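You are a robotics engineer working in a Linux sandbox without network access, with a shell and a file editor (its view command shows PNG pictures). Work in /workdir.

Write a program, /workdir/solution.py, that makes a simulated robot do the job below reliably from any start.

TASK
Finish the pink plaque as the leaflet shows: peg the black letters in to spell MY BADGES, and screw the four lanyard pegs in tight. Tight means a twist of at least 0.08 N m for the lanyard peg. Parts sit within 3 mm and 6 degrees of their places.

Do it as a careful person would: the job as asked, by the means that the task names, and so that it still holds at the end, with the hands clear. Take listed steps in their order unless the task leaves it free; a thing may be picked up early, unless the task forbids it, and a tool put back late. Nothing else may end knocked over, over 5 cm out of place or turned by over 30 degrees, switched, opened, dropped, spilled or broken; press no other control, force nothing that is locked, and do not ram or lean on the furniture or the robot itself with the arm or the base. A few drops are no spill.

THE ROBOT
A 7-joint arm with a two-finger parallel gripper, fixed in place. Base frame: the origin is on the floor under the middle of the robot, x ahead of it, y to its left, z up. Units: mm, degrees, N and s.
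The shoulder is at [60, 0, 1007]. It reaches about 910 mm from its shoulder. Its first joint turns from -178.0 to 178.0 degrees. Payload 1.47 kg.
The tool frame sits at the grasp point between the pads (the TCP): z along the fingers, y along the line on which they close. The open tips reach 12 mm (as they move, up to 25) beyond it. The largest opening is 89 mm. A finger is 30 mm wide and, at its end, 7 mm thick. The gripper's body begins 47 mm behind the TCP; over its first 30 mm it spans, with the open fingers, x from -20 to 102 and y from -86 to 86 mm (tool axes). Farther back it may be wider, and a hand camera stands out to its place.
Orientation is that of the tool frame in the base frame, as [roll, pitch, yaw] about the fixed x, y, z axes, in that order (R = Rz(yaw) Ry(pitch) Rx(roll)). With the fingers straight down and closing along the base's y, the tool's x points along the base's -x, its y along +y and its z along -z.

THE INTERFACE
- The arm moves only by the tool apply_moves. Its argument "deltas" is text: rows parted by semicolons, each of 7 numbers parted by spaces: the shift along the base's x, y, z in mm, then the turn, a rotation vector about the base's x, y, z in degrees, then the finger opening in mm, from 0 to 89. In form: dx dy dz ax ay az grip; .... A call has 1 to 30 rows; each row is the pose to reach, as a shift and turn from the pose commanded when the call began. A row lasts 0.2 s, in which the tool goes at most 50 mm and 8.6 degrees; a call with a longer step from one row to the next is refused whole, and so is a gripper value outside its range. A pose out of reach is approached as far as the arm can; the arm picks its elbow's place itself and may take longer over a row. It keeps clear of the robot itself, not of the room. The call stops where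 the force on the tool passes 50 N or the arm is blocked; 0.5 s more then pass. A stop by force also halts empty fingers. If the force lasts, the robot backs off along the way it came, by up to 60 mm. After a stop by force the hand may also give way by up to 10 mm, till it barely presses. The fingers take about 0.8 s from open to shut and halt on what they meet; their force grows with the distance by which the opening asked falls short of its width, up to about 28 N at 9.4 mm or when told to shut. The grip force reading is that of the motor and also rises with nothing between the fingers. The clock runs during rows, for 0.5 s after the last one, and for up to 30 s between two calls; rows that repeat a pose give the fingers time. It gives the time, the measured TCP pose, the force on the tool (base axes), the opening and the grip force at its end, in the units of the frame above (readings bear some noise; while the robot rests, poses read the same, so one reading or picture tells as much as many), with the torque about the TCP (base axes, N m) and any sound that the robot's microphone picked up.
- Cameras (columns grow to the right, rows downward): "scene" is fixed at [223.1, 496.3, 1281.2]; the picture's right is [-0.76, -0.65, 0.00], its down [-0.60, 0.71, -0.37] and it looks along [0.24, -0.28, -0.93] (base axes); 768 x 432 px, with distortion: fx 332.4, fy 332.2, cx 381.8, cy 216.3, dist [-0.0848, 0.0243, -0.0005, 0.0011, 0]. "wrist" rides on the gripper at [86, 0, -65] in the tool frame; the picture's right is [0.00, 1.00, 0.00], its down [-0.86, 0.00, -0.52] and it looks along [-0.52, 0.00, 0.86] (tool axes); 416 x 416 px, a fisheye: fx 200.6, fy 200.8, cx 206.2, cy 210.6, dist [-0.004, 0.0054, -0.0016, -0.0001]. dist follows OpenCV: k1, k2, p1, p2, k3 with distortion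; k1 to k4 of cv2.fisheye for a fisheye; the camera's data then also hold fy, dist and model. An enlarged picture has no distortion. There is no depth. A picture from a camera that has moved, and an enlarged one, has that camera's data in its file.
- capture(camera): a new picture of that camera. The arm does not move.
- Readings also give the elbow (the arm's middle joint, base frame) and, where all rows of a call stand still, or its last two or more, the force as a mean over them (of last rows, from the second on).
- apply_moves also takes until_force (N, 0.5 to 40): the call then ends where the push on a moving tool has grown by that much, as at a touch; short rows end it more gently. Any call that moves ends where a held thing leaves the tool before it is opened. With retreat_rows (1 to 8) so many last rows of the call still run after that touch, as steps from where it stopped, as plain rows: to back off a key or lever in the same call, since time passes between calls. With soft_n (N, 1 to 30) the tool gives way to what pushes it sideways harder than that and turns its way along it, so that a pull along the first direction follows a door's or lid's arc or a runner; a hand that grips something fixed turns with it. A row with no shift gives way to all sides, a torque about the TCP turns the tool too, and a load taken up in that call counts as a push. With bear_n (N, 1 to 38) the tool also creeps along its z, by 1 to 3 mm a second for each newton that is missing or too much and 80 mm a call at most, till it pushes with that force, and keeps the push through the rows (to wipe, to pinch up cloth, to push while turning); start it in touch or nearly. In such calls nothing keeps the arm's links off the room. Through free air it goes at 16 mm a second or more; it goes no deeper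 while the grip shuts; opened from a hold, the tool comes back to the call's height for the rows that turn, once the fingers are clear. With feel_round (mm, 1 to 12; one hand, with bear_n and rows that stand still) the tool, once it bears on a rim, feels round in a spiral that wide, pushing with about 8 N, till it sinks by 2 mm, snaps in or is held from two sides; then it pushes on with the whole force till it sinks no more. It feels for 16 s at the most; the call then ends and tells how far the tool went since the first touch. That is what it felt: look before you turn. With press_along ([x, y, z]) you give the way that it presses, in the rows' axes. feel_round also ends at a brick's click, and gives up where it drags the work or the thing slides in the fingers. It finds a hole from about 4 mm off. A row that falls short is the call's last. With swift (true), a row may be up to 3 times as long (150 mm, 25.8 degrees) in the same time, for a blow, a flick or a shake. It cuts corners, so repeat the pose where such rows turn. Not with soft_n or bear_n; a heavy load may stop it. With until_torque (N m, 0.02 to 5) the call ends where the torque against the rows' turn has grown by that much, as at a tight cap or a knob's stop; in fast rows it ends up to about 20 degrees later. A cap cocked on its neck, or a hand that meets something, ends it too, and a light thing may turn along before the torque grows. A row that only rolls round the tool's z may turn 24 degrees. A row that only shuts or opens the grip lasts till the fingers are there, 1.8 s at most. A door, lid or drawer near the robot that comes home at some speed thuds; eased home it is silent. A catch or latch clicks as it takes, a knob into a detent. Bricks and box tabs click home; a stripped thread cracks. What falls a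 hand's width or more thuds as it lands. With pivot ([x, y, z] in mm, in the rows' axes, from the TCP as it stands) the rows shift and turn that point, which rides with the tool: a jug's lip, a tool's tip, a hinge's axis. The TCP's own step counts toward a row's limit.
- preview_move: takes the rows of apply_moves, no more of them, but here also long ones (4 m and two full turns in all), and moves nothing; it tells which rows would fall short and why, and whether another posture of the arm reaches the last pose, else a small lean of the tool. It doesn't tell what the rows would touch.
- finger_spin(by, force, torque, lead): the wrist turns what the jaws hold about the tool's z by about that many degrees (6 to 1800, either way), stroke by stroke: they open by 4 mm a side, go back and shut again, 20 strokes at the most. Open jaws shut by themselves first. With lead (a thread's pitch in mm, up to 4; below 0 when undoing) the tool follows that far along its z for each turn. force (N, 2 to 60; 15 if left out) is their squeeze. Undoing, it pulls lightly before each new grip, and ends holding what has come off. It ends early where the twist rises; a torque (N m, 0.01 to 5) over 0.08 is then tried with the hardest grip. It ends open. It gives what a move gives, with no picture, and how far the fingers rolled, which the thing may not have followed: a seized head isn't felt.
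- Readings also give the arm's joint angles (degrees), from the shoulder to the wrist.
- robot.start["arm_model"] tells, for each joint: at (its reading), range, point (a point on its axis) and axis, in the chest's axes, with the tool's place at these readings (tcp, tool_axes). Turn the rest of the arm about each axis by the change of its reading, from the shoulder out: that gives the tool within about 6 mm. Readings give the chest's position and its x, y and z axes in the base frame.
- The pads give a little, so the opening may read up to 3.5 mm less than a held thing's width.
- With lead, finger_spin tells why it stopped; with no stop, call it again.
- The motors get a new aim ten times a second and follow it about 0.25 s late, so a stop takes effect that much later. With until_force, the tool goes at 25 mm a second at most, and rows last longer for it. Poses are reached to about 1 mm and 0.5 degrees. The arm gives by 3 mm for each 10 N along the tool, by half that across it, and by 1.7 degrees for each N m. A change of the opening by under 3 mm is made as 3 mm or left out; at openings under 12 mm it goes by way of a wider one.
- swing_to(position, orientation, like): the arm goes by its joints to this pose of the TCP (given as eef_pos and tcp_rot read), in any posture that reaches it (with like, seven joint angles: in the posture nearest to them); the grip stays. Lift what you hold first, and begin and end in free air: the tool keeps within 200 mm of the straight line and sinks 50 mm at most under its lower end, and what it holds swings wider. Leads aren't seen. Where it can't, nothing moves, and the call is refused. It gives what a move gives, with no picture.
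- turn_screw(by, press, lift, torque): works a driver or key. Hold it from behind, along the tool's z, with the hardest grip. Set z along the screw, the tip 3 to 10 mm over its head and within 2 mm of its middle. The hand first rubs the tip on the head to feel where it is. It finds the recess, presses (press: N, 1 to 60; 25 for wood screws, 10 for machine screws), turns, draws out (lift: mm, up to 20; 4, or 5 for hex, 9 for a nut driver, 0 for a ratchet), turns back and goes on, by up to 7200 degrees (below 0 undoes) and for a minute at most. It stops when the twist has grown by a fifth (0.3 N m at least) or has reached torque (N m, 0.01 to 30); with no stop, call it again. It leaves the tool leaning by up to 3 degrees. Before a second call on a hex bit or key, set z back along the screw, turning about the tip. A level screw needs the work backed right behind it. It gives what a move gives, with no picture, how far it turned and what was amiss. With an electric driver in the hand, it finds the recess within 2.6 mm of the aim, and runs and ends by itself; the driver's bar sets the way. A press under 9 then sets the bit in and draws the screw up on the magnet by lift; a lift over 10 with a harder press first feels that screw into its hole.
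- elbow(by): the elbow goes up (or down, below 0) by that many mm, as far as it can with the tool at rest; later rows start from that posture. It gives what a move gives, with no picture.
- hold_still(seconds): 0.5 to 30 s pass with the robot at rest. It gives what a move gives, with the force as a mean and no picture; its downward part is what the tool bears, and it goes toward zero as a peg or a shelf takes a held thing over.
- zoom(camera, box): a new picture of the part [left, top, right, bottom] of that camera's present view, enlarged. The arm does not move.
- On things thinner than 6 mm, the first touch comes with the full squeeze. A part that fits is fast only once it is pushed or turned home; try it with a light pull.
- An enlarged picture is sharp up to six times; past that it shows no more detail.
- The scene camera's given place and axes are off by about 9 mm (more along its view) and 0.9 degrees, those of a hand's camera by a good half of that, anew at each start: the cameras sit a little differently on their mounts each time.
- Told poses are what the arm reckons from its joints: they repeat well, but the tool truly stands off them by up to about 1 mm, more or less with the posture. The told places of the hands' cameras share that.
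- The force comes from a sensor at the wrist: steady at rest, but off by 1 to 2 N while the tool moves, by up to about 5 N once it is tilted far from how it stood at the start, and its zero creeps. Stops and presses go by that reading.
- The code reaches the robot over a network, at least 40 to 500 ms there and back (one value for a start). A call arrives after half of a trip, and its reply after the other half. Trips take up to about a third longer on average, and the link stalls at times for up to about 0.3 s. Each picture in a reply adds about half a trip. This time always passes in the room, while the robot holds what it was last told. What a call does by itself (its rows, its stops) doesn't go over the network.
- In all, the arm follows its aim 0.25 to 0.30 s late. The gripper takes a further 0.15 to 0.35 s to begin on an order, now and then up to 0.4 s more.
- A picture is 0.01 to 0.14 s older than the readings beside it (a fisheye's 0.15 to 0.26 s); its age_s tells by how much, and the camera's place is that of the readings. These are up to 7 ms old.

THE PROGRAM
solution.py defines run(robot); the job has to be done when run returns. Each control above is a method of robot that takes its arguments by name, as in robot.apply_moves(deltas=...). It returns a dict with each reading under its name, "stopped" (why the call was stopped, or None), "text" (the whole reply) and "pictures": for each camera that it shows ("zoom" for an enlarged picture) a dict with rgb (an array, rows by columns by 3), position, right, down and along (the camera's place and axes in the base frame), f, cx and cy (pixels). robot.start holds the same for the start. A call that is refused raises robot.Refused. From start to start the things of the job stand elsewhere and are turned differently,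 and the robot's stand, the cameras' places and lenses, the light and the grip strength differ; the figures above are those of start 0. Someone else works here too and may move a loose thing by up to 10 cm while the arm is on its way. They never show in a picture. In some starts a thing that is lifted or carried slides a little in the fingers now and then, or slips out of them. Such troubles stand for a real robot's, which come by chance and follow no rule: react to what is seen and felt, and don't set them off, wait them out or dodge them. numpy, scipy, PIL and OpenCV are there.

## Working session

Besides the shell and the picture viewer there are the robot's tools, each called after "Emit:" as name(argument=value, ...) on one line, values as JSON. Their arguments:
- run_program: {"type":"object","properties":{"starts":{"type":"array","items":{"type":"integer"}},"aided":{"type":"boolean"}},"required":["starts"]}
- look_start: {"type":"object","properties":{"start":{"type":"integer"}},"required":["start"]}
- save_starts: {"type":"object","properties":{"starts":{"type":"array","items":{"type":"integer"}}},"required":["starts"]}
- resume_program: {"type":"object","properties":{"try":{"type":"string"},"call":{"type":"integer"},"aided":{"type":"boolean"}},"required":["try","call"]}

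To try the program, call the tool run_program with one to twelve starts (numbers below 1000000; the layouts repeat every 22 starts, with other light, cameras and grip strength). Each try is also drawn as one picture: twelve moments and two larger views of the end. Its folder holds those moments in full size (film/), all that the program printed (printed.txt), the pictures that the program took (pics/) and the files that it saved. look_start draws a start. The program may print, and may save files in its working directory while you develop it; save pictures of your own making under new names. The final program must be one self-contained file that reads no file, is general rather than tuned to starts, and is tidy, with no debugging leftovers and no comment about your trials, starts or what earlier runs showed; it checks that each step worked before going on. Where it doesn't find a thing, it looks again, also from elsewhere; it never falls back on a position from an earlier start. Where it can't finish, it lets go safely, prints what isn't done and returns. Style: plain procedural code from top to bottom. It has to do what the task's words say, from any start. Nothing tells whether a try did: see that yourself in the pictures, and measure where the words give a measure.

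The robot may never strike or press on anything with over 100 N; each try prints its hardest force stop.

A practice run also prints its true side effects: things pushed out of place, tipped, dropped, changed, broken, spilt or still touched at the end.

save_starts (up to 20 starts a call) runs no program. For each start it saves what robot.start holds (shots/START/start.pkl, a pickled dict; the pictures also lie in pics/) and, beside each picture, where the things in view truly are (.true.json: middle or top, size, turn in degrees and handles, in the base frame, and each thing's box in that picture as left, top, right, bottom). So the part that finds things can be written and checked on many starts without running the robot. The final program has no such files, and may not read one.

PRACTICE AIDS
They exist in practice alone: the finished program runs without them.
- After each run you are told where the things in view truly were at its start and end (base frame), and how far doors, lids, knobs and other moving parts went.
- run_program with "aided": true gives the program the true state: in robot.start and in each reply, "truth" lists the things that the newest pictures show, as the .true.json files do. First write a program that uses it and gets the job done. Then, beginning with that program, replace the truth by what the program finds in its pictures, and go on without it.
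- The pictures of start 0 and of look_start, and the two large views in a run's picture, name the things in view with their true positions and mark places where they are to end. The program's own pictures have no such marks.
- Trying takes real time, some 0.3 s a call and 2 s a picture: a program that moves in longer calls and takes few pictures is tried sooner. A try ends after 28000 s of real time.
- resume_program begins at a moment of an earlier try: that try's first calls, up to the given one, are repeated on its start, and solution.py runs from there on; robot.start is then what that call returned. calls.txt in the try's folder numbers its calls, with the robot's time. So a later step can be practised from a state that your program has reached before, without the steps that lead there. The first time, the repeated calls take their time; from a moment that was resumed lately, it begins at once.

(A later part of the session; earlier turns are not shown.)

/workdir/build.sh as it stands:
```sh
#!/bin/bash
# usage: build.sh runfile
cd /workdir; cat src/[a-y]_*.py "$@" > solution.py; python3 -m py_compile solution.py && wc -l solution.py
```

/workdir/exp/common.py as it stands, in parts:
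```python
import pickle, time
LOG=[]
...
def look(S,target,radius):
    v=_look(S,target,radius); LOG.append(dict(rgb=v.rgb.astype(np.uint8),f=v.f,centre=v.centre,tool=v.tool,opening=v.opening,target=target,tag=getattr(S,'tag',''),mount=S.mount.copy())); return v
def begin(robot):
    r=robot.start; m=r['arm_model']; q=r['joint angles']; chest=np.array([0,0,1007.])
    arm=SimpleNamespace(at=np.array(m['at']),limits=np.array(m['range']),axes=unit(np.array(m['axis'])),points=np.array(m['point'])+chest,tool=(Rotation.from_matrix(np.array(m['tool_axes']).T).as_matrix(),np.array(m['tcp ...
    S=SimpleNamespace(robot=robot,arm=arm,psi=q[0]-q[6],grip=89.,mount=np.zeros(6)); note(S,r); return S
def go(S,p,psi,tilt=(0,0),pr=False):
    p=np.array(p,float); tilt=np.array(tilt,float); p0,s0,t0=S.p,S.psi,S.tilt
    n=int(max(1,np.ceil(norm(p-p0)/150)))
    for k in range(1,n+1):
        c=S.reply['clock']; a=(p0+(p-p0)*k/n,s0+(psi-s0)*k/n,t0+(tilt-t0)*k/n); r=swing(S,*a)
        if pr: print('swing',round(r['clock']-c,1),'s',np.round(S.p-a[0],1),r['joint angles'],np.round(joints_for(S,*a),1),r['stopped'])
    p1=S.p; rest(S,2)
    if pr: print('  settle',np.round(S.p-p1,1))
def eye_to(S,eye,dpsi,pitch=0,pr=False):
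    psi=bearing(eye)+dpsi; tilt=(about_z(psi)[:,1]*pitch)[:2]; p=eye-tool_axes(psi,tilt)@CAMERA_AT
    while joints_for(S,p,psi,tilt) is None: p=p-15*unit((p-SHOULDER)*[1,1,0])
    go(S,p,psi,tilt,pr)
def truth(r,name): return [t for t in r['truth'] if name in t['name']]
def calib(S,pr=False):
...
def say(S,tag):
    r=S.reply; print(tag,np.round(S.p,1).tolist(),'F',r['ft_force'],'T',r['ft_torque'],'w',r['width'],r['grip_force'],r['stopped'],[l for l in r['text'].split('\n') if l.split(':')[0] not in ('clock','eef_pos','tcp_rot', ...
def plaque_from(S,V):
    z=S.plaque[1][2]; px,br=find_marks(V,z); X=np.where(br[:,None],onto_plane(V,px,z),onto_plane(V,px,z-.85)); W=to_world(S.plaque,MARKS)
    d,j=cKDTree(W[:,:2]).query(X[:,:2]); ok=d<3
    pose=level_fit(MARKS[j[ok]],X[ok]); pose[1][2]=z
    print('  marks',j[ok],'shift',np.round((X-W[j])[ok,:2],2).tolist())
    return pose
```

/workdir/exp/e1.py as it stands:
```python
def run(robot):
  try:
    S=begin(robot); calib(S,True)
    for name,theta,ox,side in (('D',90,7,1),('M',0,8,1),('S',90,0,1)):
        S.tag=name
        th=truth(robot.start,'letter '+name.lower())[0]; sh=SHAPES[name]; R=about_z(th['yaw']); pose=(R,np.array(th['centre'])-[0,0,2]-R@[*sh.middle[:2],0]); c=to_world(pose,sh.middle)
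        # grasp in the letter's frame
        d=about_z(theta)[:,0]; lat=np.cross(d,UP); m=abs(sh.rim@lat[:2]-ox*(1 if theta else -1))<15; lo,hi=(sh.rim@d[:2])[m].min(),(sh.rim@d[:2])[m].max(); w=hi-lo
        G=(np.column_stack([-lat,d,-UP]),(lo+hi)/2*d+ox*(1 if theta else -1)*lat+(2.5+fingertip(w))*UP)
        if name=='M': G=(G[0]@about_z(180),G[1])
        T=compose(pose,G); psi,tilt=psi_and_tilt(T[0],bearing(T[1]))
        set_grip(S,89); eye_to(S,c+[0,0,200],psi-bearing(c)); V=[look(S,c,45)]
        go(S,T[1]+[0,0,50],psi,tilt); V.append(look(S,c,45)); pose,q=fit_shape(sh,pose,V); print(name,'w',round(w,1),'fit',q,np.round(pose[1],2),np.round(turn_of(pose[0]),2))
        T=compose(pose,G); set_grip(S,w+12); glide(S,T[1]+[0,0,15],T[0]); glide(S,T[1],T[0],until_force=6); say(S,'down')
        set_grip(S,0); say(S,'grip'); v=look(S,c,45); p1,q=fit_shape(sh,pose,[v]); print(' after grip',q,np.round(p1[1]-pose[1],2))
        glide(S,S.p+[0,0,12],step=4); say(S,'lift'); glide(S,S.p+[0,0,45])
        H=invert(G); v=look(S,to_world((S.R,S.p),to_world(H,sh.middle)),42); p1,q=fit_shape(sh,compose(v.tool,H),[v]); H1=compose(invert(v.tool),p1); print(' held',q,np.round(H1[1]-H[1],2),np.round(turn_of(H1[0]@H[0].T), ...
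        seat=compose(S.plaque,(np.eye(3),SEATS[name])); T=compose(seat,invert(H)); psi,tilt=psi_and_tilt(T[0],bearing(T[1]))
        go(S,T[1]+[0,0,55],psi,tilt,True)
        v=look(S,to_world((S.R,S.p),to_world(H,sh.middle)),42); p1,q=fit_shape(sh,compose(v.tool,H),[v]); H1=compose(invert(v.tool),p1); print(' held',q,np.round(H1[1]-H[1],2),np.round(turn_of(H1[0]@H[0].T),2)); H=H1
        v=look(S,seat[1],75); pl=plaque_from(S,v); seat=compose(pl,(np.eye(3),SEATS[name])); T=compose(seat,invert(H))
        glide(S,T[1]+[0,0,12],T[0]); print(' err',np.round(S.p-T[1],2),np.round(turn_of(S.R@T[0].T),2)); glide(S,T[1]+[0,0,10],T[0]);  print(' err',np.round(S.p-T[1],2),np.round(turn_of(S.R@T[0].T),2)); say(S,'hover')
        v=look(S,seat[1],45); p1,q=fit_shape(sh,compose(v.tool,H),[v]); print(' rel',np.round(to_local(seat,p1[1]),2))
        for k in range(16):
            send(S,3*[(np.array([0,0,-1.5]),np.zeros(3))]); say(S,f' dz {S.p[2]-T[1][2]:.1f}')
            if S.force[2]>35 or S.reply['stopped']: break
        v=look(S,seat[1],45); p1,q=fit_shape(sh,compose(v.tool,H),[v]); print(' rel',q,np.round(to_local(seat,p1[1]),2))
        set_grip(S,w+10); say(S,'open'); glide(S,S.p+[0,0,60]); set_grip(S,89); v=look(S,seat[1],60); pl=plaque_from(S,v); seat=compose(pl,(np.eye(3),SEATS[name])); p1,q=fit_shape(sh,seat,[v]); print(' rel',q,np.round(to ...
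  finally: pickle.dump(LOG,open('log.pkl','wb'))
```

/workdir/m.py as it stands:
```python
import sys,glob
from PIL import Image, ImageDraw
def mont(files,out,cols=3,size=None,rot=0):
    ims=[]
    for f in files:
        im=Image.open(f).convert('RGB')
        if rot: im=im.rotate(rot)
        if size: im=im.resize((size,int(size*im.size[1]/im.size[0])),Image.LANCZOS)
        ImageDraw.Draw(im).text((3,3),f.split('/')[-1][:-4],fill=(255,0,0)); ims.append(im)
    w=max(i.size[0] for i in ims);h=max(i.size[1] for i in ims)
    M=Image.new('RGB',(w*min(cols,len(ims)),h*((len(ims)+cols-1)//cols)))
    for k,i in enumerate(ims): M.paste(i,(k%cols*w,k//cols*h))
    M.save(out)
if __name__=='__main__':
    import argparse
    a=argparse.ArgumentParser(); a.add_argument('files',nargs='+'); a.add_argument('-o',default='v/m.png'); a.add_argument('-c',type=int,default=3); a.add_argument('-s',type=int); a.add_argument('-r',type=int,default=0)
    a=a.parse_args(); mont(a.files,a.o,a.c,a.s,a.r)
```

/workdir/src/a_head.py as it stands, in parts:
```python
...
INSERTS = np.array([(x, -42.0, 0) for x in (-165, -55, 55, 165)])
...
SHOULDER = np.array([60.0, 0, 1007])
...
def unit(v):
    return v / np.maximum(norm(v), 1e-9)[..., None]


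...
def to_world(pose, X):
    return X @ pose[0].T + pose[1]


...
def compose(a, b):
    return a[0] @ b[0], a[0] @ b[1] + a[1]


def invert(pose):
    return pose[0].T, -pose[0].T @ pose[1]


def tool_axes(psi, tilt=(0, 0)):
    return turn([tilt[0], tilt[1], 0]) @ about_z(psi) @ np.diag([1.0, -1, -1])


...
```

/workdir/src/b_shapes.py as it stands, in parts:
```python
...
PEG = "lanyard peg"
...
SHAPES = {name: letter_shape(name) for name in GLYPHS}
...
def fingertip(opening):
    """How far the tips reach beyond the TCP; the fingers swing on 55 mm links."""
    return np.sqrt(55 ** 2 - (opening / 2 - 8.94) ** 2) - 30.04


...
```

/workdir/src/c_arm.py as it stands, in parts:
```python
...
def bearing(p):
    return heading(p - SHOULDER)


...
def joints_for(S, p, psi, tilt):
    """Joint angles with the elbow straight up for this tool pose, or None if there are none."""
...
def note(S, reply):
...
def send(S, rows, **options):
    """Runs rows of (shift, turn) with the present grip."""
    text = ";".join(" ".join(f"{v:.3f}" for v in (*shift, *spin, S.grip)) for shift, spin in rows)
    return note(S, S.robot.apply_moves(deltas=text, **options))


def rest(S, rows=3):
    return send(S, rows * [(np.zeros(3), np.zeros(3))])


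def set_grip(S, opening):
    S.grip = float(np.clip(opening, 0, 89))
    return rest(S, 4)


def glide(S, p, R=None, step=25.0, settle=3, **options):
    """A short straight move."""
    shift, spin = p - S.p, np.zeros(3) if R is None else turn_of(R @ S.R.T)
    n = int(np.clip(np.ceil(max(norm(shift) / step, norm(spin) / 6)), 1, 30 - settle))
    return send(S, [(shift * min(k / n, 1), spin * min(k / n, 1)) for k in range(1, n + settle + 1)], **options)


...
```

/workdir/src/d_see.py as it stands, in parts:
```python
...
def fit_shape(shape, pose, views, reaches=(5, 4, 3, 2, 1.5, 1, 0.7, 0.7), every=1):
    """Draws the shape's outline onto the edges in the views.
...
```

```bash
cd /workdir; python3 - <<'EOF'
s=open('exp/common.py').read()
s=s.replace("import pickle, time","import pickle, time, faulthandler, sys\nfaulthandler.dump_traceback_later(1500, exit=True, file=open('watchdog.txt','w'))")
s=s.replace("    while joints_for(S,p,psi,tilt) is None: p=p-15*unit((p-SHOULDER)*[1,1,0])\n","    for _ in range(20):\n        if joints_for(S,p,psi,tilt) is not None: break\n        p=p-15*unit((p-SHOULDER)*[1,1,0])\n")
s=s.replace("'chest position','chest axes')])","'chest position','chest axes','mean force',\"joints allow a turn about the tool's z of\")])")
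open('exp/common.py','w').write(s)
EOF
cat > exp/e2.py <<'EOF'
PG=SHAPES[PEG]
def held(S,H,tag):
    v=look(S,to_world((S.R,S.p),to_world(H,PG.middle*0.7)),40); p1,q=fit_shape(PG,compose(v.tool,H),[v]); H1=compose(invert(v.tool),p1)
    print(' held',tag,round(q,2),np.round(H1[1]-H[1],2),np.round(H1[0][:,2]-H[0][:,2],3)); return H1 if q>.6 else H
def run(robot):
  try:
    S=begin(robot); calib(S)
    pegs=[t for t in truth(robot.start,'peg') if t['tilt']==0]
    for n,th in enumerate(pegs):
        S.tag='peg%d'%n
        pose=(np.eye(3),np.array(th['centre'])-[0,0,17]); c=to_world(pose,PG.middle)
        set_grip(S,89); eye_to(S,c+[-40,0,170],60); V=[look(S,c,45)]
        psi=bearing(c)-70; go(S,c+[0,0,60],psi); V.append(look(S,c,45)); pose,q=fit_shape(PG,pose,V); print('fit',q,np.round(pose[1],2),np.round(pose[0][:,2],3))
        R=tool_axes(psi); p=to_world(pose,np.array([0,0,25.+fingertip(26)]))
        set_grip(S,40); glide(S,p+[0,0,25],R); glide(S,p,R,until_force=6); say(S,'down'); set_grip(S,0); say(S,'grip')
        H=compose(invert((S.R,S.p)),pose); glide(S,S.p+[0,0,12],step=4); say(S,'lift'); glide(S,S.p+[0,0,45]); H=held(S,H,'lifted')
        seat=to_world(S.plaque,INSERTS[3-n]); psi=bearing(seat)-70; R=tool_axes(psi); go(S,seat-R@H[1]+[0,0,45],psi); H=held(S,H,'hover')
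        pl=plaque_from(S,look(S,seat+[0,0,0],85)); seat=to_world(pl,INSERTS[3-n]); T=seat-R@H[1]
        glide(S,T+[0,0,12],R); glide(S,T+[0,0,10],R); print(' err',np.round(S.p-T,2)); look(S,seat,30)
        for k in range(10):
            send(S,3*[(np.array([0,0,-1.2]),np.zeros(3))]); say(S,f' dz {S.p[2]-T[2]:.1f}')
            if S.force[2]>5 or S.reply['stopped']: break
        look(S,seat,30)
        if n==0:
            set_grip(S,40); say(S,'open'); rest(S,10); v=look(S,seat+[0,0,15],40); p1,q=fit_shape(PG,compose(v.tool,H),[v]); print(' rel',q,np.round(p1[1]-seat,2),np.round(p1[0][:,2],3))
        for by in ((90,180,720,1800,1800) if n==0 else (1800,1800,360)):
            c0=S.reply['clock']; r=note(S,robot.finger_spin(by=by,torque=0.15,lead=1.5)); say(S,f'spin {by} {r["clock"]-c0:.1f}s dz {S.p[2]-T[2]:.1f}'); print(r['joint angles'],{k:v for k,v in r.items() if k not in S.robot.start})
            v=look(S,seat+[0,0,15],40); p1,q=fit_shape(PG,compose(v.tool,H),[v]); print(' rel',round(q,2),np.round(p1[1]-seat,2),np.round(p1[0][:,2],3))
        S.psi=bearing(S.p)-S.reply['joint angles'][6]; set_grip(S,45); glide(S,S.p+[0,0,60])
  finally: pickle.dump(LOG,open('log.pkl','wb'))
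EOF
./build.sh exp/common.py exp/e2.py; cat shots/3/pics/*scene.true.json | python3 -c "
import json,sys
for t in json.load(sys.stdin): print(t) if 'peg' in t['name'] else None"
```

```text
647 solution.pyTraceback (most recent call last):
  File "<string>", line 3, in <module>
    for t in json.load(sys.stdin): print(t) if 'peg' in t['name'] else None
                                                        ~^^^^^^^^
TypeError: string indices must be integers, not 'str'
```

Emit:
run_program(starts=[3], aided=true)

```text
start 3: the program ran to its end; ended at 385 s after 106 calls; force stops 0; side effects: none; picture: runs/008_start3/film.png
truly, at the start (base frame, mm): pink badge plaque middle [617.0, 358.0, 750.0], turned -44.0 degrees; thick letter m middle [353.0, 261.0, 750.0], turned -65.0 degrees; thick letter y middle [457.0, 154.0, 749.0], turned -5.0 degrees; thick letter b middle [335.0, 405.0, 758.0], turned -56.0 degrees; thick letter a middle [650.0, 99.0, 758.0], turned -57.0 degrees; thick letter d middle [815.0, 102.0, 748.0], turned -144.0 degrees; thick letter g middle [154.0, 524.0, 750.0], turned -111.0 degrees; thick letter e middle [491.0, 252.0, 758.0], turned -33.0 degrees; thick letter s middle [412.0, 606.0, 750.0], turned -84.0 degrees; lanyard peg middle [624.0, 5.0, 751.0], turned -95.0 degrees; lanyard peg middle [558.0, 53.0, 751.0], turned 43.0 degrees; lanyard peg middle [722.0, -15.0, 772.0], turned -45.0 degrees; lanyard peg middle [757.0, 21.0, 772.0], turned -45.0 degrees; drying strip middle [466.0, 277.0, 748.0], turned -44.0 degrees; plaque leaflet middle [747.0, 520.0, 873.0], turned -46.0 degrees
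truly, at the end (base frame, mm): pink badge plaque middle [615.0, 359.0, 750.0], turned -44.0 degrees; thick letter m middle [353.0, 261.0, 750.0], turned -65.0 degrees; thick letter y middle [457.0, 154.0, 749.0], turned -5.0 degrees; thick letter b middle [335.0, 405.0, 758.0], turned -56.0 degrees; thick letter a middle [650.0, 99.0, 758.0], turned -57.0 degrees; thick letter d middle [815.0, 102.0, 748.0], turned -144.0 degrees; thick letter g middle [154.0, 524.0, 750.0], turned -111.0 degrees; thick letter e middle [491.0, 252.0, 758.0], turned -33.0 degrees; thick letter s middle [412.0, 606.0, 750.0], turned -84.0 degrees; lanyard peg middle [624.0, 5.0, 751.0], turned -95.0 degrees; lanyard peg middle [558.0, 53.0, 751.0], turned 43.0 degrees; lanyard peg middle [703.0, 213.0, 776.0], turned -24.0 degrees; lanyard peg middle [625.0, 290.0, 776.0], turned -17.0 degrees; drying strip middle [466.0, 277.0, 748.0], turned -44.0 degrees; plaque leaflet middle [747.0, 520.0, 873.0], turned -46.0 degrees; drying block middle [722.0, 21.0, 748.0], turned -45.0 degrees
 rose to the torque asked for']
[19.4, 52.6, -1.5, 64.5, 0.7, 63.2, 41.1] {'mean force': [0.16, 0.12, -0.06], 'fingers rolled': 1.0, 'strokes': 2}
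 rel 0.96 [-1.49  0.5  -0.19] [-0.001  0.     1.   ]
fit 0.9764705882352941 [756.74  20.9  756.18] [ 0.003 -0.008  1.   ]
down [756.7, 20.8, 806.0] F [0.2, 0.0, -0.1] T [-0.01, 0.04, 0.03] w 40.3 0.0 None []
grip [756.7, 20.8, 806.1] F [0.4, 0.2, 0.3] T [-0.02, 0.06, 0.03] w 25.6 27.6 None []
lift [757.4, 20.9, 817.8] F [0.2, 0.1, -0.3] T [-0.02, 0.04, 0.02] w 25.6 27.9 None []
 held lifted 0.98 [-0.14  0.06  0.7 ] [-0.01   0.003  0.   ]
 held hover 0.9 [ 0.02  0.07 -0.11] [ 0. -0.  0.]
  marks [11 10  9 18  8  7  4] shift [[-1.02, 0.4], [-0.93, 0.39], [-0.86, 0.41], [-0.81, 0.62], [-0.72, 0.47], [-0.6, 0.35], [-0.4, 0.37]]
 err [-0.44  0.58 10.07]
 dz 9.1 [625.8, 291.0, 818.5] F [0.2, 0.0, -0.1] T [0.0, 0.03, 0.02] w 25.6 27.9 None []
 dz 7.6 [625.9, 290.8, 817.0] F [0.3, 0.0, 0.0] T [0.0, 0.06, 0.02] w 25.6 27.7 None []
 dz 6.1 [626.0, 291.0, 815.5] F [0.2, -0.4, -0.6] T [0.01, 0.05, 0.04] w 25.6 28.1 None []
 dz 6.1 [626.0, 291.0, 815.5] F [-0.4, -0.6, 2.3] T [-0.01, 0.09, 0.03] w 25.6 27.5 None []
 dz 6.1 [626.0, 291.0, 815.5] F [-0.9, -0.8, 3.9] T [-0.03, 0.1, 0.03] w 25.6 27.6 None []
 dz 6.1 [626.0, 291.0, 815.5] F [-1.7, -1.1, 5.4] T [-0.06, 0.13, 0.01] w 25.6 28.1 None []
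spin 1800 63.1s dz 2.4 [625.6, 290.0, 811.8] F [0.2, 0.1, -0.1] T [0.01, 0.03, 0.03] w 38.5 0.0 None ['fingers rolled: 1000.0', 'strokes: 7']
[43.0, 44.2, -22.0, 82.2, 19.0, 57.5, 159.2] {'mean force': [0.35, -0.02, -0.57], 'fingers rolled': 1000.0, 'strokes': 7}
 rel 0.91 [-0.76  0.06  1.62] [0.004 0.004 1.   ]
spin 1800 47.5s dz 0.6 [625.0, 290.0, 810.0] F [0.2, 0.1, -0.1] T [-0.01, 0.03, 0.02] w 38.5 0.0 the twist at the wrist rose to the torque asked for ['fingers rolled: 451.0', 'strokes: 5', 'stopped: the twist at the wrist rose to the torque asked for']
[25.3, 42.1, 2.2, 82.7, -0.7, 55.7, 38.9] {'mean force': [0.15, -0.02, -0.2], 'fingers rolled': 451.0, 'strokes': 5}
 rel 0.96 [-1.61 -0.11  0.09] [-0.002  0.001  1.   ]
spin 360 12.4s dz 0.4 [624.9, 290.0, 809.8] F [0.3, 0.0, -0.2] T [0.02, 0.05, 0.02] w 38.5 0.1 the twist at the wrist rose to the torque asked for ['fingers rolled: 1.0', 'strokes: 2', 'stopped: the twist at the wrist rose to the torque asked for']
[25.9, 42.0, 1.3, 82.8, 0.1, 55.5, 43.2] {'mean force': [0.18, 0.04, -0.23], 'fingers rolled': 1.0, 'strokes': 2}
 rel 0.96 [-1.62 -0.06 -0.04] [-0.002  0.001  1.   ]
```

```bash
cd /workdir; head -40 runs/008_start3/printed.txt; cat runs/008_start3/calls.txt | sed -n 30,70p | cut -c1-150; python3 m.py $(ls runs/008_start3/pics/*zoom.png | tail -n +7) -c 6 -s 270 -o v/m.png
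```

```text
(13, 9)(6, 5)(13, 10)(11, 8)(13, 10)(7, 4)True [ 0.09 -0.31 -7.41  0.03 -0.44  0.2 ] [616.59 358.11 758.92]
fit 1.0 [721.57 -14.5  756.08] [ 0.002 -0.005  1.   ]
down [722.0, -14.5, 805.5] F [0.0, 0.0, 0.0] T [0.0, -0.02, 0.0] w 40.0 0.2 None []
grip [722.0, -14.5, 805.5] F [0.0, 0.1, 0.1] T [0.0, -0.01, 0.0] w 25.6 28.4 None []
lift [721.7, -14.5, 817.8] F [0.1, 0.0, -0.4] T [0.0, 0.0, 0.01] w 25.6 27.5 None []
 held lifted 0.98 [-0.21 -0.34  0.34] [-0.007  0.001  0.   ]
 held hover 0.86 [-0.01 -0.01  0.01] [-0.  0.  0.]
  marks [15 14 19 13 12 11] shift [[0.13, 0.18], [0.04, 0.11], [0.2, 0.17], [0.18, 0.13], [0.15, 0.04], [0.23, 0.08]]
 err [ 0.15 -0.38 10.42]
 dz 9.1 [706.8, 213.0, 817.8] F [0.1, 0.0, -0.1] T [0.0, 0.02, 0.0] w 25.6 27.5 None []
 dz 7.7 [706.5, 213.0, 816.4] F [0.2, 0.0, 0.1] T [-0.01, 0.02, 0.01] w 25.6 27.5 None []
 dz 6.1 [706.3, 212.9, 814.8] F [-0.5, 0.0, -1.4] T [-0.01, 0.01, 0.0] w 25.6 27.5 None []
 dz 6.1 [706.3, 212.9, 814.8] F [-0.8, -0.1, 1.9] T [-0.03, 0.05, 0.0] w 25.6 28.0 None []
 dz 6.1 [706.3, 212.9, 814.8] F [-1.2, -0.2, 3.6] T [-0.03, 0.06, 0.0] w 25.6 27.9 None []
 dz 6.1 [706.3, 212.9, 814.8] F [-2.0, -0.4, 4.9] T [-0.05, 0.09, 0.0] w 25.6 28.0 None []
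 dz 6.1 [706.3, 212.9, 814.8] F [-2.7, -0.6, 6.3] T [-0.07, 0.13, 0.0] w 25.6 27.7 None []
open [706.3, 212.9, 814.8] F [0.1, 0.1, 0.0] T [-0.02, 0.01, 0.01] w 40.3 0.1 None []
 rel 0.9506172839506173 [-0.4  -0.27  5.92] [-0.001  0.001  1.   ]
spin 90 8.1s dz 5.7 [706.0, 212.8, 814.4] F [0.3, 0.1, 0.0] T [0.0, 0.04, 0.02] w 38.5 0.0 None ['fingers rolled: 90.0', 'strokes: 2']
[28.5, 53.1, -17.3, 64.8, 15.4, 64.0, 153.0] {'mean force': [0.19, 0.04, 0.04], 'fingers rolled': 90.0, 'strokes': 2}
 rel 0.89 [-0.01 -0.22  5.58] [0.003 0.002 1.   ]
spin 180 23.4s dz 5.5 [706.1, 212.8, 814.2] F [0.1, 0.2, 0.1] T [-0.01, 0.0, 0.01] w 38.5 0.1 None ['fingers rolled: 180.0', 'strokes: 3']
[29.3, 53.2, -18.6, 65.0, 16.5, 63.9, 152.6] {'mean force': [0.12, 0.15, 0.05], 'fingers rolled': 180.0, 'strokes': 3}
 rel 0.88 [ 0.02 -0.34  4.96] [0.003 0.002 1.   ]
spin 720 50.9s dz 3.4 [706.0, 213.7, 812.1] F [0.1, 0.0, 0.1] T [0.02, 0.02, 0.02] w 38.5 0.0 None ['fingers rolled: 720.0', 'strokes: 5']
[30.9, 54.8, -21.7, 63.3, 19.0, 65.6, 152.3] {'mean force': [0.14, -0.15, 0.05], 'fingers rolled': 720.0, 'strokes': 5}
 rel 0.9 [-0.74 -0.06  1.8 ] [0.003 0.003 1.   ]
spin 1800 47.9s dz 1.1 [705.3, 214.1, 809.8] F [0.2, 0.0, 0.0] T [0.01, 0.04, 0.02] w 38.5 0.0 the twist at the wrist rose to the torque asked for ['fingers rolled: 460.0', 'strokes: 5', 'stopped: the twist at the wrist rose to the torque asked for']
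[18.9, 52.7, -0.5, 64.2, -0.5, 63.4, 35.5] {'mean force': [0.27, 0.04, -0.01], 'fingers rolled': 460.0, 'strokes': 5}
 rel 0.97 [-1.4   0.4   0.05] [-0.001  0.001  1.   ]
spin 1800 12.4s dz 0.9 [705.2, 214.0, 809.6] F [0.2, 0.1, 0.0] T [-0.02, 0.03, 0.02] w 38.5 0.1 the twist at the wrist rose to the torque asked for ['fingers rolled: 1.0', 'strokes: 2', 'stopped: the twist at the wrist rose to the torque asked for']
[19.4, 52.6, -1.5, 64.5, 0.7, 63.2, 41.1] {'mean force': [0.16, 0.12, -0.06], 'fingers rolled': 1.0, 'strokes': 2}
 rel 0.96 [-1.49  0.5  -0.19] [-0.001  0.     1.   ]
fit 0.9764705882352941 [756.74  20.9  756.18] [ 0.003 -0.008  1.   ]
down [756.7, 20.8, 806.0] F [0.2, 0.0, -0.1] T [-0.01, 0.04, 0.03] w 40.3 0.0 None []
grip [756.7, 20.8, 806.1] F [0.4, 0.2, 0.3] T [-0.02, 0.06, 0.03] w 25.6 27.6 None []
lift [757.4, 20.9, 817.8] F [0.2, 0.1, -0.3] T [-0.02, 0.04, 0.02] w 25.6 27.9 None []
 held lifted 0.98 [-0.14  0.06  0.7 ] [-0.01   0.003  0.   ]
 held hover 0.9 [ 0.02  0.07 -0.11] [ 0. -0.  0.]
  marks [11 10  9 18  8  7  4] shift [[-1.02, 0.4], [-0.93, 0.39], [-0.86, 0.41], [-0.81, 0.62], [-0.72, 0.47], [-0.6, 0.35], [-0.4, 0.37]]
30 38.4 s zoom
31 40.7 s apply_moves
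32 42.2 s apply_moves
33 44.4 s apply_moves
34 46.5 s apply_moves
35 48.3 s apply_moves
36 49.9 s apply_moves
37 50.0 s zoom
38 52.0 s swing_to
39 53.0 s swing_to
40 54.9 s apply_moves
41 55.0 s zoom
42 55.1 s zoom
43 56.8 s apply_moves
44 58.3 s apply_moves
45 58.4 s zoom
46 59.6 s apply_moves
47 60.9 s apply_moves
48 62.1 s apply_moves
49 63.4 s apply_moves
50 64.6 s apply_moves
51 65.8 s apply_moves
52 67.0 s apply_moves
53 67.1 s zoom
54 69.5 s apply_moves
55 72.1 s apply_moves
56 72.2 s zoom
57 80.2 s finger_spin
58 80.3 s zoom
59 103.6 s finger_spin
60 103.7 s zoom
61 154.5 s finger_spin
62 154.6 s zoom
63 202.4 s finger_spin
64 202.5 s zoom
65 214.8 s finger_spin
66 214.9 s zoom
67 216.8 s apply_moves
68 218.6 s apply_moves
69 220.7 s apply_moves
70 222.6 s swing_to
```

View /workdir/v/m.png

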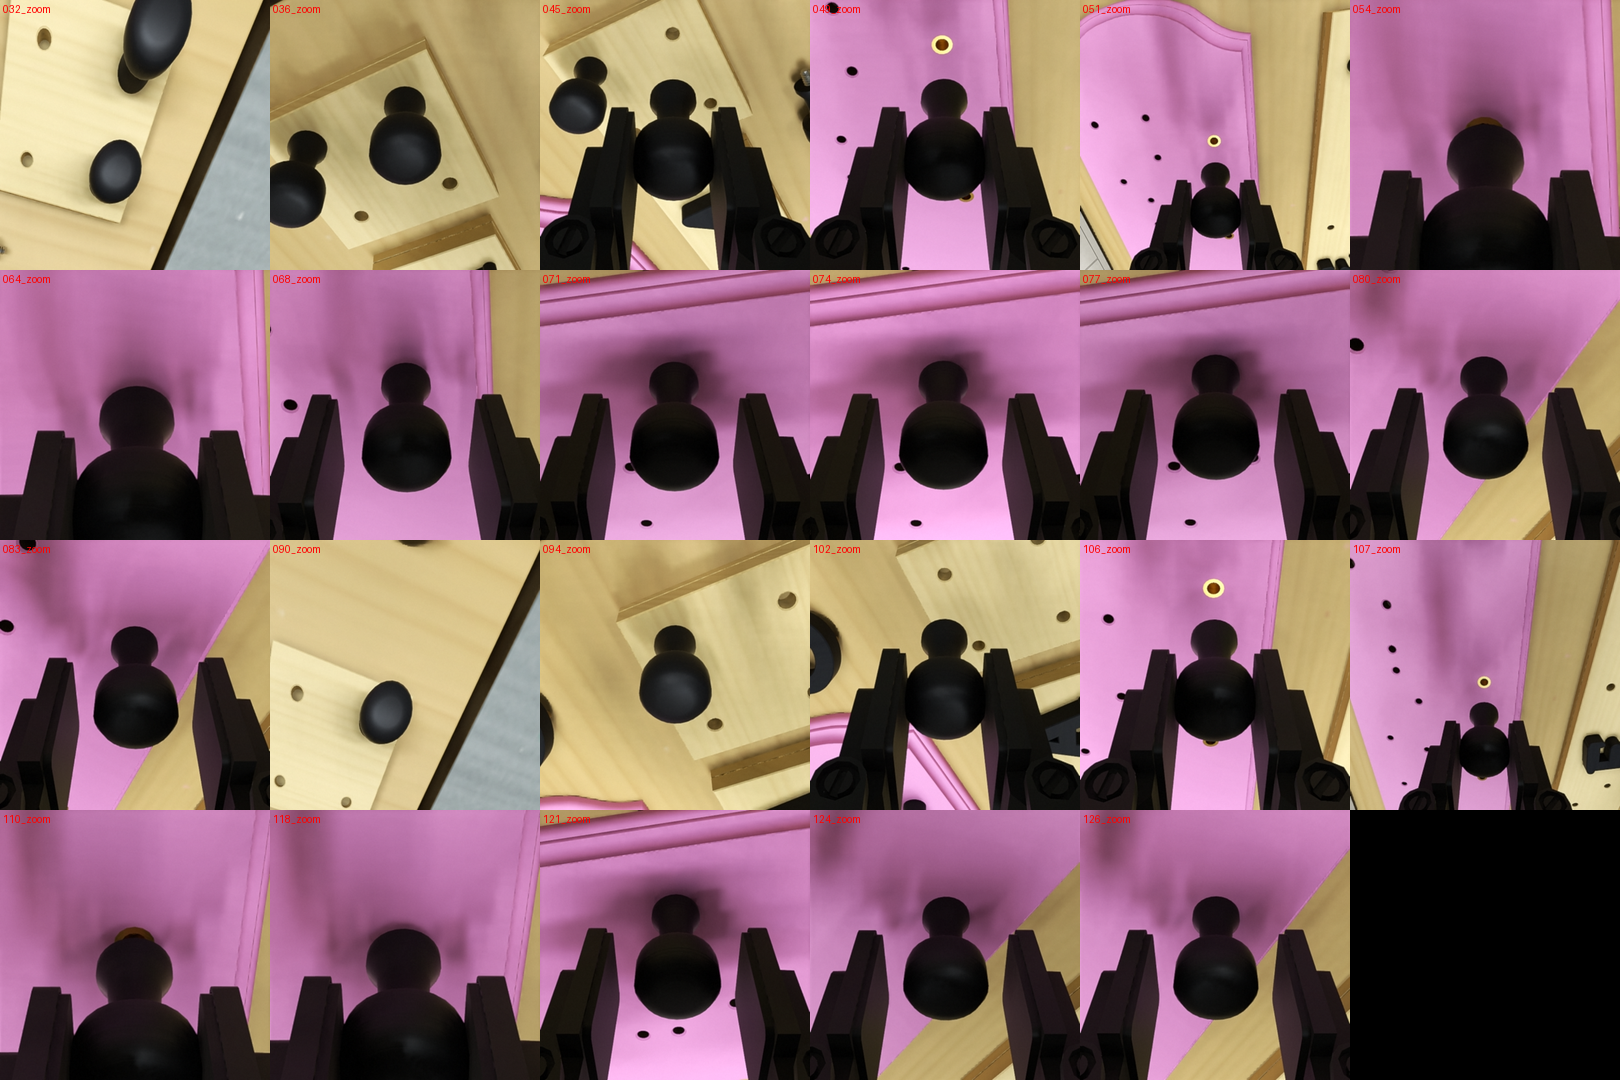

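View /workdir/runs/008_start3/film.png

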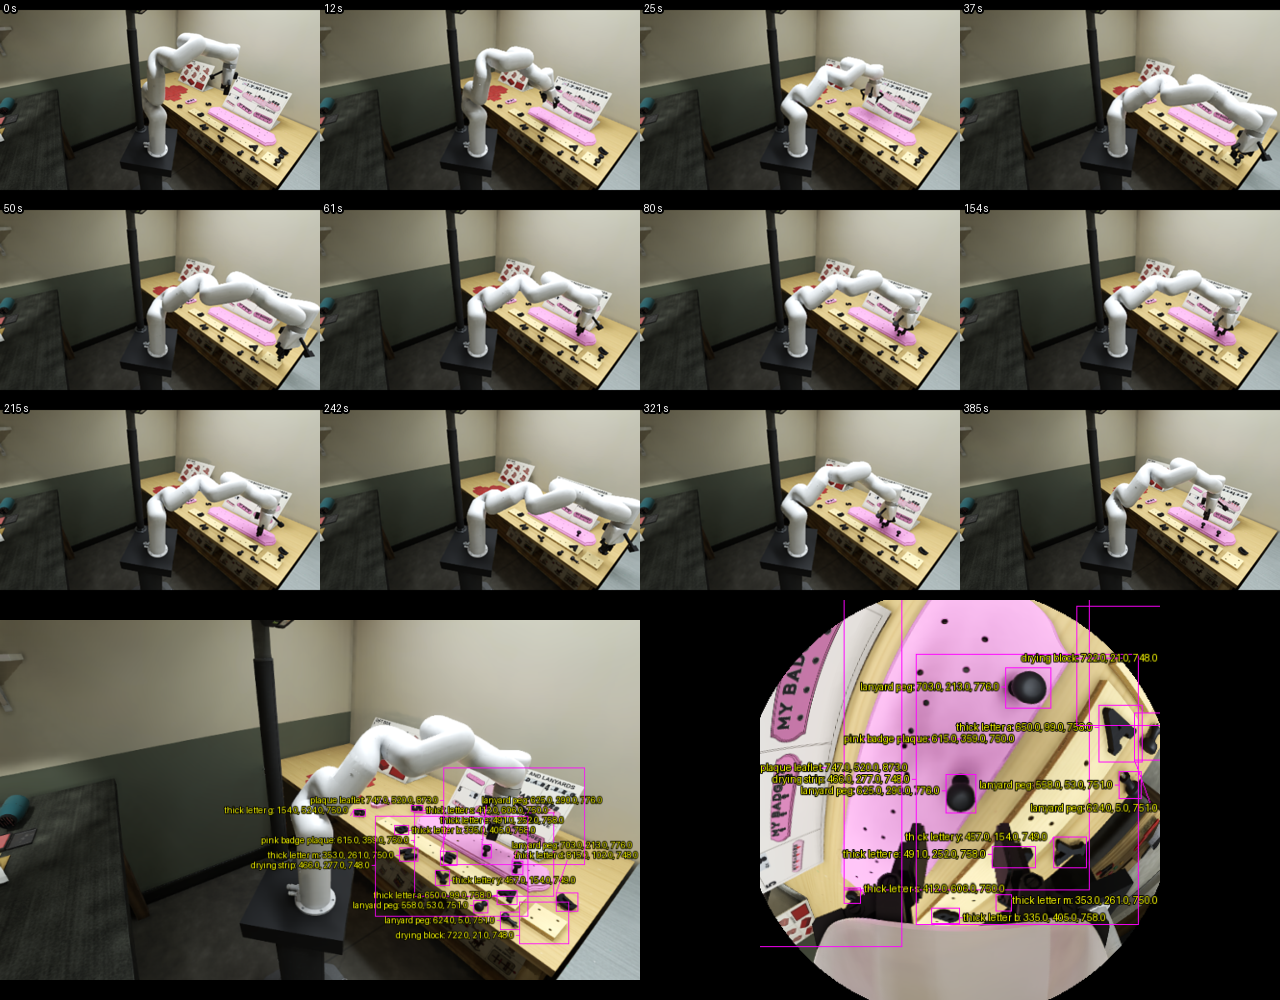

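```bash
cd /workdir; python3 - <<'EOF'
s=open('exp/e1.py').read()
s=s.replace("calib(S,True)","calib(S)").replace("(('D',90,7,1),('M',0,8,1),('S',90,0,1))","(('D',90,7,1),('S',90,0,1))").replace("go(S,T[1]+[0,0,55],psi,tilt,True)","go(S,T[1]+[0,0,55],psi,tilt)")
a=s.index("        for k in range(16):"); b=s.index("        v=look(S,seat[1],45); p1,q=fit_shape(sh,compose(v.tool,H),[v]); print(' rel',q,")
s=s[:a]+'''        Z=np.zeros(3)
        for push in ((3,10,20,36) if name=='D' else (36,)):
            glide(S,T[1]-[0,0,3],step=2,until_force=2.5); say(S,f' in dz {S.p[2]-T[1][2]:.1f}')
            if push>3:
                c0=S.reply['clock']
                send(S,15*[(Z,Z)],bear_n=push,**({'soft_n':2} if name=='D' else {})); say(S,f' bear {push} dz {S.p[2]-T[1][2]:.1f} {S.reply["clock"]-c0:.1f}s')
                rest(S); say(S,' rest')
            for k in range(12):
                send(S,3*[(np.array([0,0,max(1.5,S.force[2]*.4)]),Z)]); print('   up',round(S.p[2]-T[1][2],1),S.force,S.reply['stopped'])
                if S.force[2]<-3.5 or S.p[2]-T[1][2]>2.5: break
        glide(S,T[1]-[0,0,3],step=2,until_force=2.5); say(S,f' in dz {S.p[2]-T[1][2]:.1f}')
'''+s[b:]
open('exp/e3.py','w').write(s)
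EOF
./build.sh exp/common.py exp/e3.py
```

```text
654 solution.py
```

Emit:
run_program(starts=[0], aided=true)

```text
start 0: the program crashed; ended at 128 s after 92 calls; force stops 0; side effects: none; picture: runs/009_start0/film.png
truly, at the start (base frame, mm): pink badge plaque middle [587.0, 401.0, 750.0], turned -46.0 degrees; thick letter m middle [422.0, 363.0, 758.0], turned -51.0 degrees; thick letter y middle [440.0, 261.0, 752.0], turned 162.0 degrees; thick letter b middle [308.0, 590.0, 747.0], turned -47.0 degrees; thick letter a middle [844.0, 203.0, 749.0], turned 117.0 degrees; thick letter d middle [576.0, 209.0, 758.0], turned -38.0 degrees; thick letter g middle [266.0, 437.0, 753.0], turned -135.0 degrees; thick letter e middle [364.0, 315.0, 750.0], turned -9.0 degrees; thick letter s middle [371.0, 414.0, 758.0], turned -31.0 degrees; lanyard peg middle [642.0, 50.0, 751.0], turned -96.0 degrees; lanyard peg middle [576.0, 77.0, 751.0], turned -117.0 degrees; lanyard peg middle [705.0, -13.0, 751.0], turned -111.0 degrees; lanyard peg middle [752.0, 17.0, 751.0], turned -132.0 degrees; drying strip middle [447.0, 337.0, 748.0], turned -45.0 degrees
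truly, at the end (base frame, mm): pink badge plaque middle [574.0, 392.0, 750.0], turned -47.0 degrees; thick letter m middle [422.0, 363.0, 758.0], turned -51.0 degrees; thick letter y middle [440.0, 261.0, 752.0], turned 162.0 degrees; thick letter b middle [308.0, 590.0, 747.0], turned -47.0 degrees; thick letter a middle [844.0, 203.0, 749.0], turned 117.0 degrees; thick letter d middle [626.0, 375.0, 761.0], turned -47.0 degrees; thick letter g middle [266.0, 437.0, 753.0], turned -135.0 degrees; thick letter e middle [364.0, 315.0, 750.0], turned -9.0 degrees; thick letter s middle [371.0, 414.0, 758.0], turned -31.0 degrees; lanyard peg middle [642.0, 50.0, 751.0], turned -96.0 degrees; lanyard peg middle [576.0, 77.0, 751.0], turned -117.0 degrees; lanyard peg middle [705.0, -13.0, 751.0], turned -111.0 degrees; lanyard peg middle [752.0, 17.0, 751.0], turned -132.0 degrees; drying strip middle [447.0, 337.0, 748.0], turned -45.0 degrees; plaque leaflet middle [807.0, 520.0, 873.0], turned -55.0 degrees; drying block middle [709.0, 76.0, 748.0], turned -45.0 degrees
3: the force on the tool changed by as much as was asked; the commanded pose now lies on the row's line, as far along as the tool got"]
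 rel 0.5970149253731343 [ -6.15 -16.66   7.51]
open [623.0, 379.7, 788.2] F [0.0, 0.5, -0.3] T [-0.08, 0.01, 0.0] w 61.7 0.1 None []
solution.py:529: RuntimeWarning: Mean of empty slice.
  a, b = pattern[:, :2] - pattern[:, :2].mean(0), points[:, :2] - points[:, :2].mean(0)
  ret = um.true_divide(
solution.py:531: RuntimeWarning: Mean of empty slice.
  return R, np.append(points[:, :2].mean(0) - R[:2, :2] @ pattern[:, :2].mean(0), points[:, 2].mean())
  ret = ret.dtype.type(ret / rcount)
  marks [] shift []
solution.py:216: RuntimeWarning: invalid value encountered in cast
  cell = np.clip(np.rint((X[..., :2] + 45) / GRID).astype(int), 0, len(shape.solid) - 1)
solution.py:417: RuntimeWarning: invalid value encountered in cast
  cell = np.clip(pixels, 0, np.array(view.grey.shape[::-1]) - 1).astype(int)
Traceback (most recent call last):
  File "solution.py", line 653, in run
    set_grip(S,w+10); say(S,'open'); glide(S,S.p+[0,0,60]); set_grip(S,89); v=look(S,seat[1],60); pl=plaque_from(S,v); seat=compose(pl,(np.eye(3),SEATS[name])); p1,q=fit_shape(sh,seat,[v]); print(' rel',q,np.round(to_local(seat,p1[1]),2),np.round(turn_of(seat[0].T@p1[0]),2))
                                                                                                                                                                      ~~~~~~~~~^^^^^^^^^^^^^
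  File "solution.py", line 460, in fit_shape
    seen = in_sight(view, to_world(pose, X)) & in_sight(view, to_world(pose, X + reach * out))
           ~~~~~~~~^^^^^^^^^^^^^^^^^^^^^^^^^
  File "solution.py", line 418, in in_sight
    return seen & (view.fingers[cell[..., 1], cell[..., 0]] == 0)
                   ~~~~~~~~~~~~^^^^^^^^^^^^^^^^^^^^^^^^^^^^
IndexError: index -9223372036854775808 is out of bounds for axis 0 with size 416
```

```bash
cd /workdir; cut -c1-200 runs/009_start0/printed.txt | head -60
```

```text
(14, 14)(6, 6)(13, 13)(7, 7)(12, 12)(11, 11)True [ 0.22  1.43  2.61 -0.15 -0.01  0.04] [587.43 401.18 759.16]
D w 51.6 fit 1.0 [565.78 216.68 756.57] [-1.000e-02  7.100e-01 -3.809e+01]
down [571.4, 212.7, 781.6] F [0.1, 0.0, -0.4] T [-0.01, 0.02, 0.0] w 64.0 0.0 None []
grip [571.5, 212.8, 781.7] F [0.2, 0.0, -0.5] T [-0.01, 0.02, 0.0] w 51.5 27.1 None []
 after grip 0.7760617760617761 [ 0.79  0.07 -0.58]
lift [571.4, 213.0, 793.4] F [-0.5, -0.1, -0.5] T [0.0, -0.07, 0.0] w 51.5 28.3 None []
 held 0.9961240310077519 [-0.92  0.19  0.87] [-0.15 -0.55  0.35]
 held 0.99609375 [ 0.03  0.   -0.03] [ 0.04  0.02 -0.02]
  marks [ 6  7  8 18  9] shift [[0.12, -0.05], [0.18, 0.02], [0.17, -0.01], [0.09, -0.06], [0.14, -0.03]]
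 err [-0.04  0.04 11.65] [-0.16  0.11 -0.32]
 err [-0.24  0.04  9.75] [-0.16  0.11  0.18]
hover [635.4, 388.8, 794.5] F [-0.3, 0.1, -0.4] T [-0.02, -0.04, 0.0] w 51.5 27.8 None []
 rel [-0.15 -0.26  9.7 ]
 in dz 0.5 [635.8, 388.9, 785.2] F [0.0, 0.3, 0.1] T [-0.02, -0.03, 0.0] w 51.5 28.1 stopped in row 8: the force on the tool changed by as much as was asked; the commanded pose now lies on the row's l
   up 2.1 [-0.1  0.1 -0.6] None
   up 2.9 [-0.1  0.  -0.5] None
 in dz 0.2 [636.0, 389.0, 784.9] F [0.0, 0.0, 0.1] T [-0.02, -0.01, 0.0] w 51.5 28.3 stopped in row 4: the force on the tool changed by as much as was asked; the commanded pose now lies on the row's l
 bear 10 dz -0.1 3.7s [636.4, 389.2, 784.6] F [0.8, -0.4, 9.0] T [0.06, 0.01, -0.01] w 51.5 28.4 None []
 rest [636.4, 389.2, 784.5] F [-0.4, -1.3, 10.4] T [-0.08, 0.14, 0.01] w 51.5 27.7 None []
   up -0.3 [1.5 1.1 3.8] None
   up -0.3 [0.8 0.6 3.8] None
   up -0.2 [1.8 1.3 2. ] None
   up -0.3 [2.2 1.3 1.1] None
   up 0.6 [ 0.2 -0.4 -0.1] None
   up 1.7 [-0.1 -0.3 -0.2] None
   up 3.7 [-0.1 -0.2 -0.4] None
 in dz -0.0 [635.0, 388.4, 784.7] F [0.1, 0.2, -0.4] T [-0.03, 0.01, 0.01] w 51.5 27.4 stopped in row 5: the force on the tool changed by as much as was asked; the commanded pose now lies on the row's
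 bear 20 dz -1.3 3.7s [635.6, 388.6, 783.4] F [-1.5, -1.5, 20.2] T [-0.04, 0.1, -0.02] w 51.5 28.0 None []
 rest [635.6, 388.6, 783.4] F [-1.5, -1.3, 20.1] T [-0.05, 0.1, -0.01] w 51.5 27.4 None []
   up -1.6 [ 1.8  1.1 10.2] None
   up -1.6 [3.1 2.8 4.6] None
   up -1.6 [2.7 2.6 3.9] None
   up -1.4 [2.3 1.8 2.2] None
   up -1.3 [2.3 1.6 1.9] None
   up -1.3 [1.5 0.8 0.3] None
   up -0.5 [ 0.  -0.1 -0.1] None
   up 1.8 [ 0.  -0.3 -0.3] None
   up 2.8 [ 0.  -0.2 -0.3] None
 in dz 3.0 [632.0, 385.5, 787.7] F [0.0, 0.6, -0.2] T [-0.09, 0.01, 0.0] w 51.5 27.7 stopped in row 3: the force on the tool changed by as much as was asked; the commanded pose now lies on the row's l
 bear 36 dz -3.0 3.6s [631.8, 385.9, 781.7] F [0.5, 0.5, 35.0] T [0.22, -0.13, 0.05] w 51.5 28.3 None []
 rest [631.8, 385.9, 781.7] F [1.8, 1.6, 34.1] T [0.02, 0.01, 0.06] w 51.5 27.7 None []
   up -2.9 [ 2.3  1.3 19.5] None
   up -2.7 [ 2.9  1.6 11.2] None
   up -2.6 [4.6 2.7 6.5] None
   up -2.4 [3.6 1.8 3.8] None
   up -2.3 [3.2 1.6 2.7] None
   up -2.1 [1.1 1.1 2.3] None
   up -1.9 [2.2 1.9 0.1] None
   up -1.9 [ 2.1  1.5 -0.6] None
   up -1.7 [ 0.8  0.7 -2.4] None
   up 1.6 [ 0.   0.1 -0.3] None
   up 2.3 [ 0.1  0.2 -0.2] None
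   up 4.4 [-0.2  0.1 -0.2] None
 in dz 3.2 [622.8, 379.5, 787.9] F [0.0, 0.5, -0.4] T [-0.08, 0.01, 0.0] w 51.5 27.7 stopped in row 3: the force on the tool changed by as much as was asked; the commanded pose now lies on the row's l
 rel 0.5970149253731343 [ -6.15 -16.66   7.51]
open [623.0, 379.7, 788.2] F [0.0, 0.5, -0.3] T [-0.08, 0.01, 0.0] w 61.7 0.1 None []
solution.py:529: RuntimeWarning: Mean of empty slice.
  a, b = pattern[:, :2] - pattern[:, :2].mean(0), points[:, :2] - points[:, :2].mean(0)
numpy/_core/_methods.py:136: RuntimeWarning: invalid value encountered in divide
  ret = um.true_divide(
```

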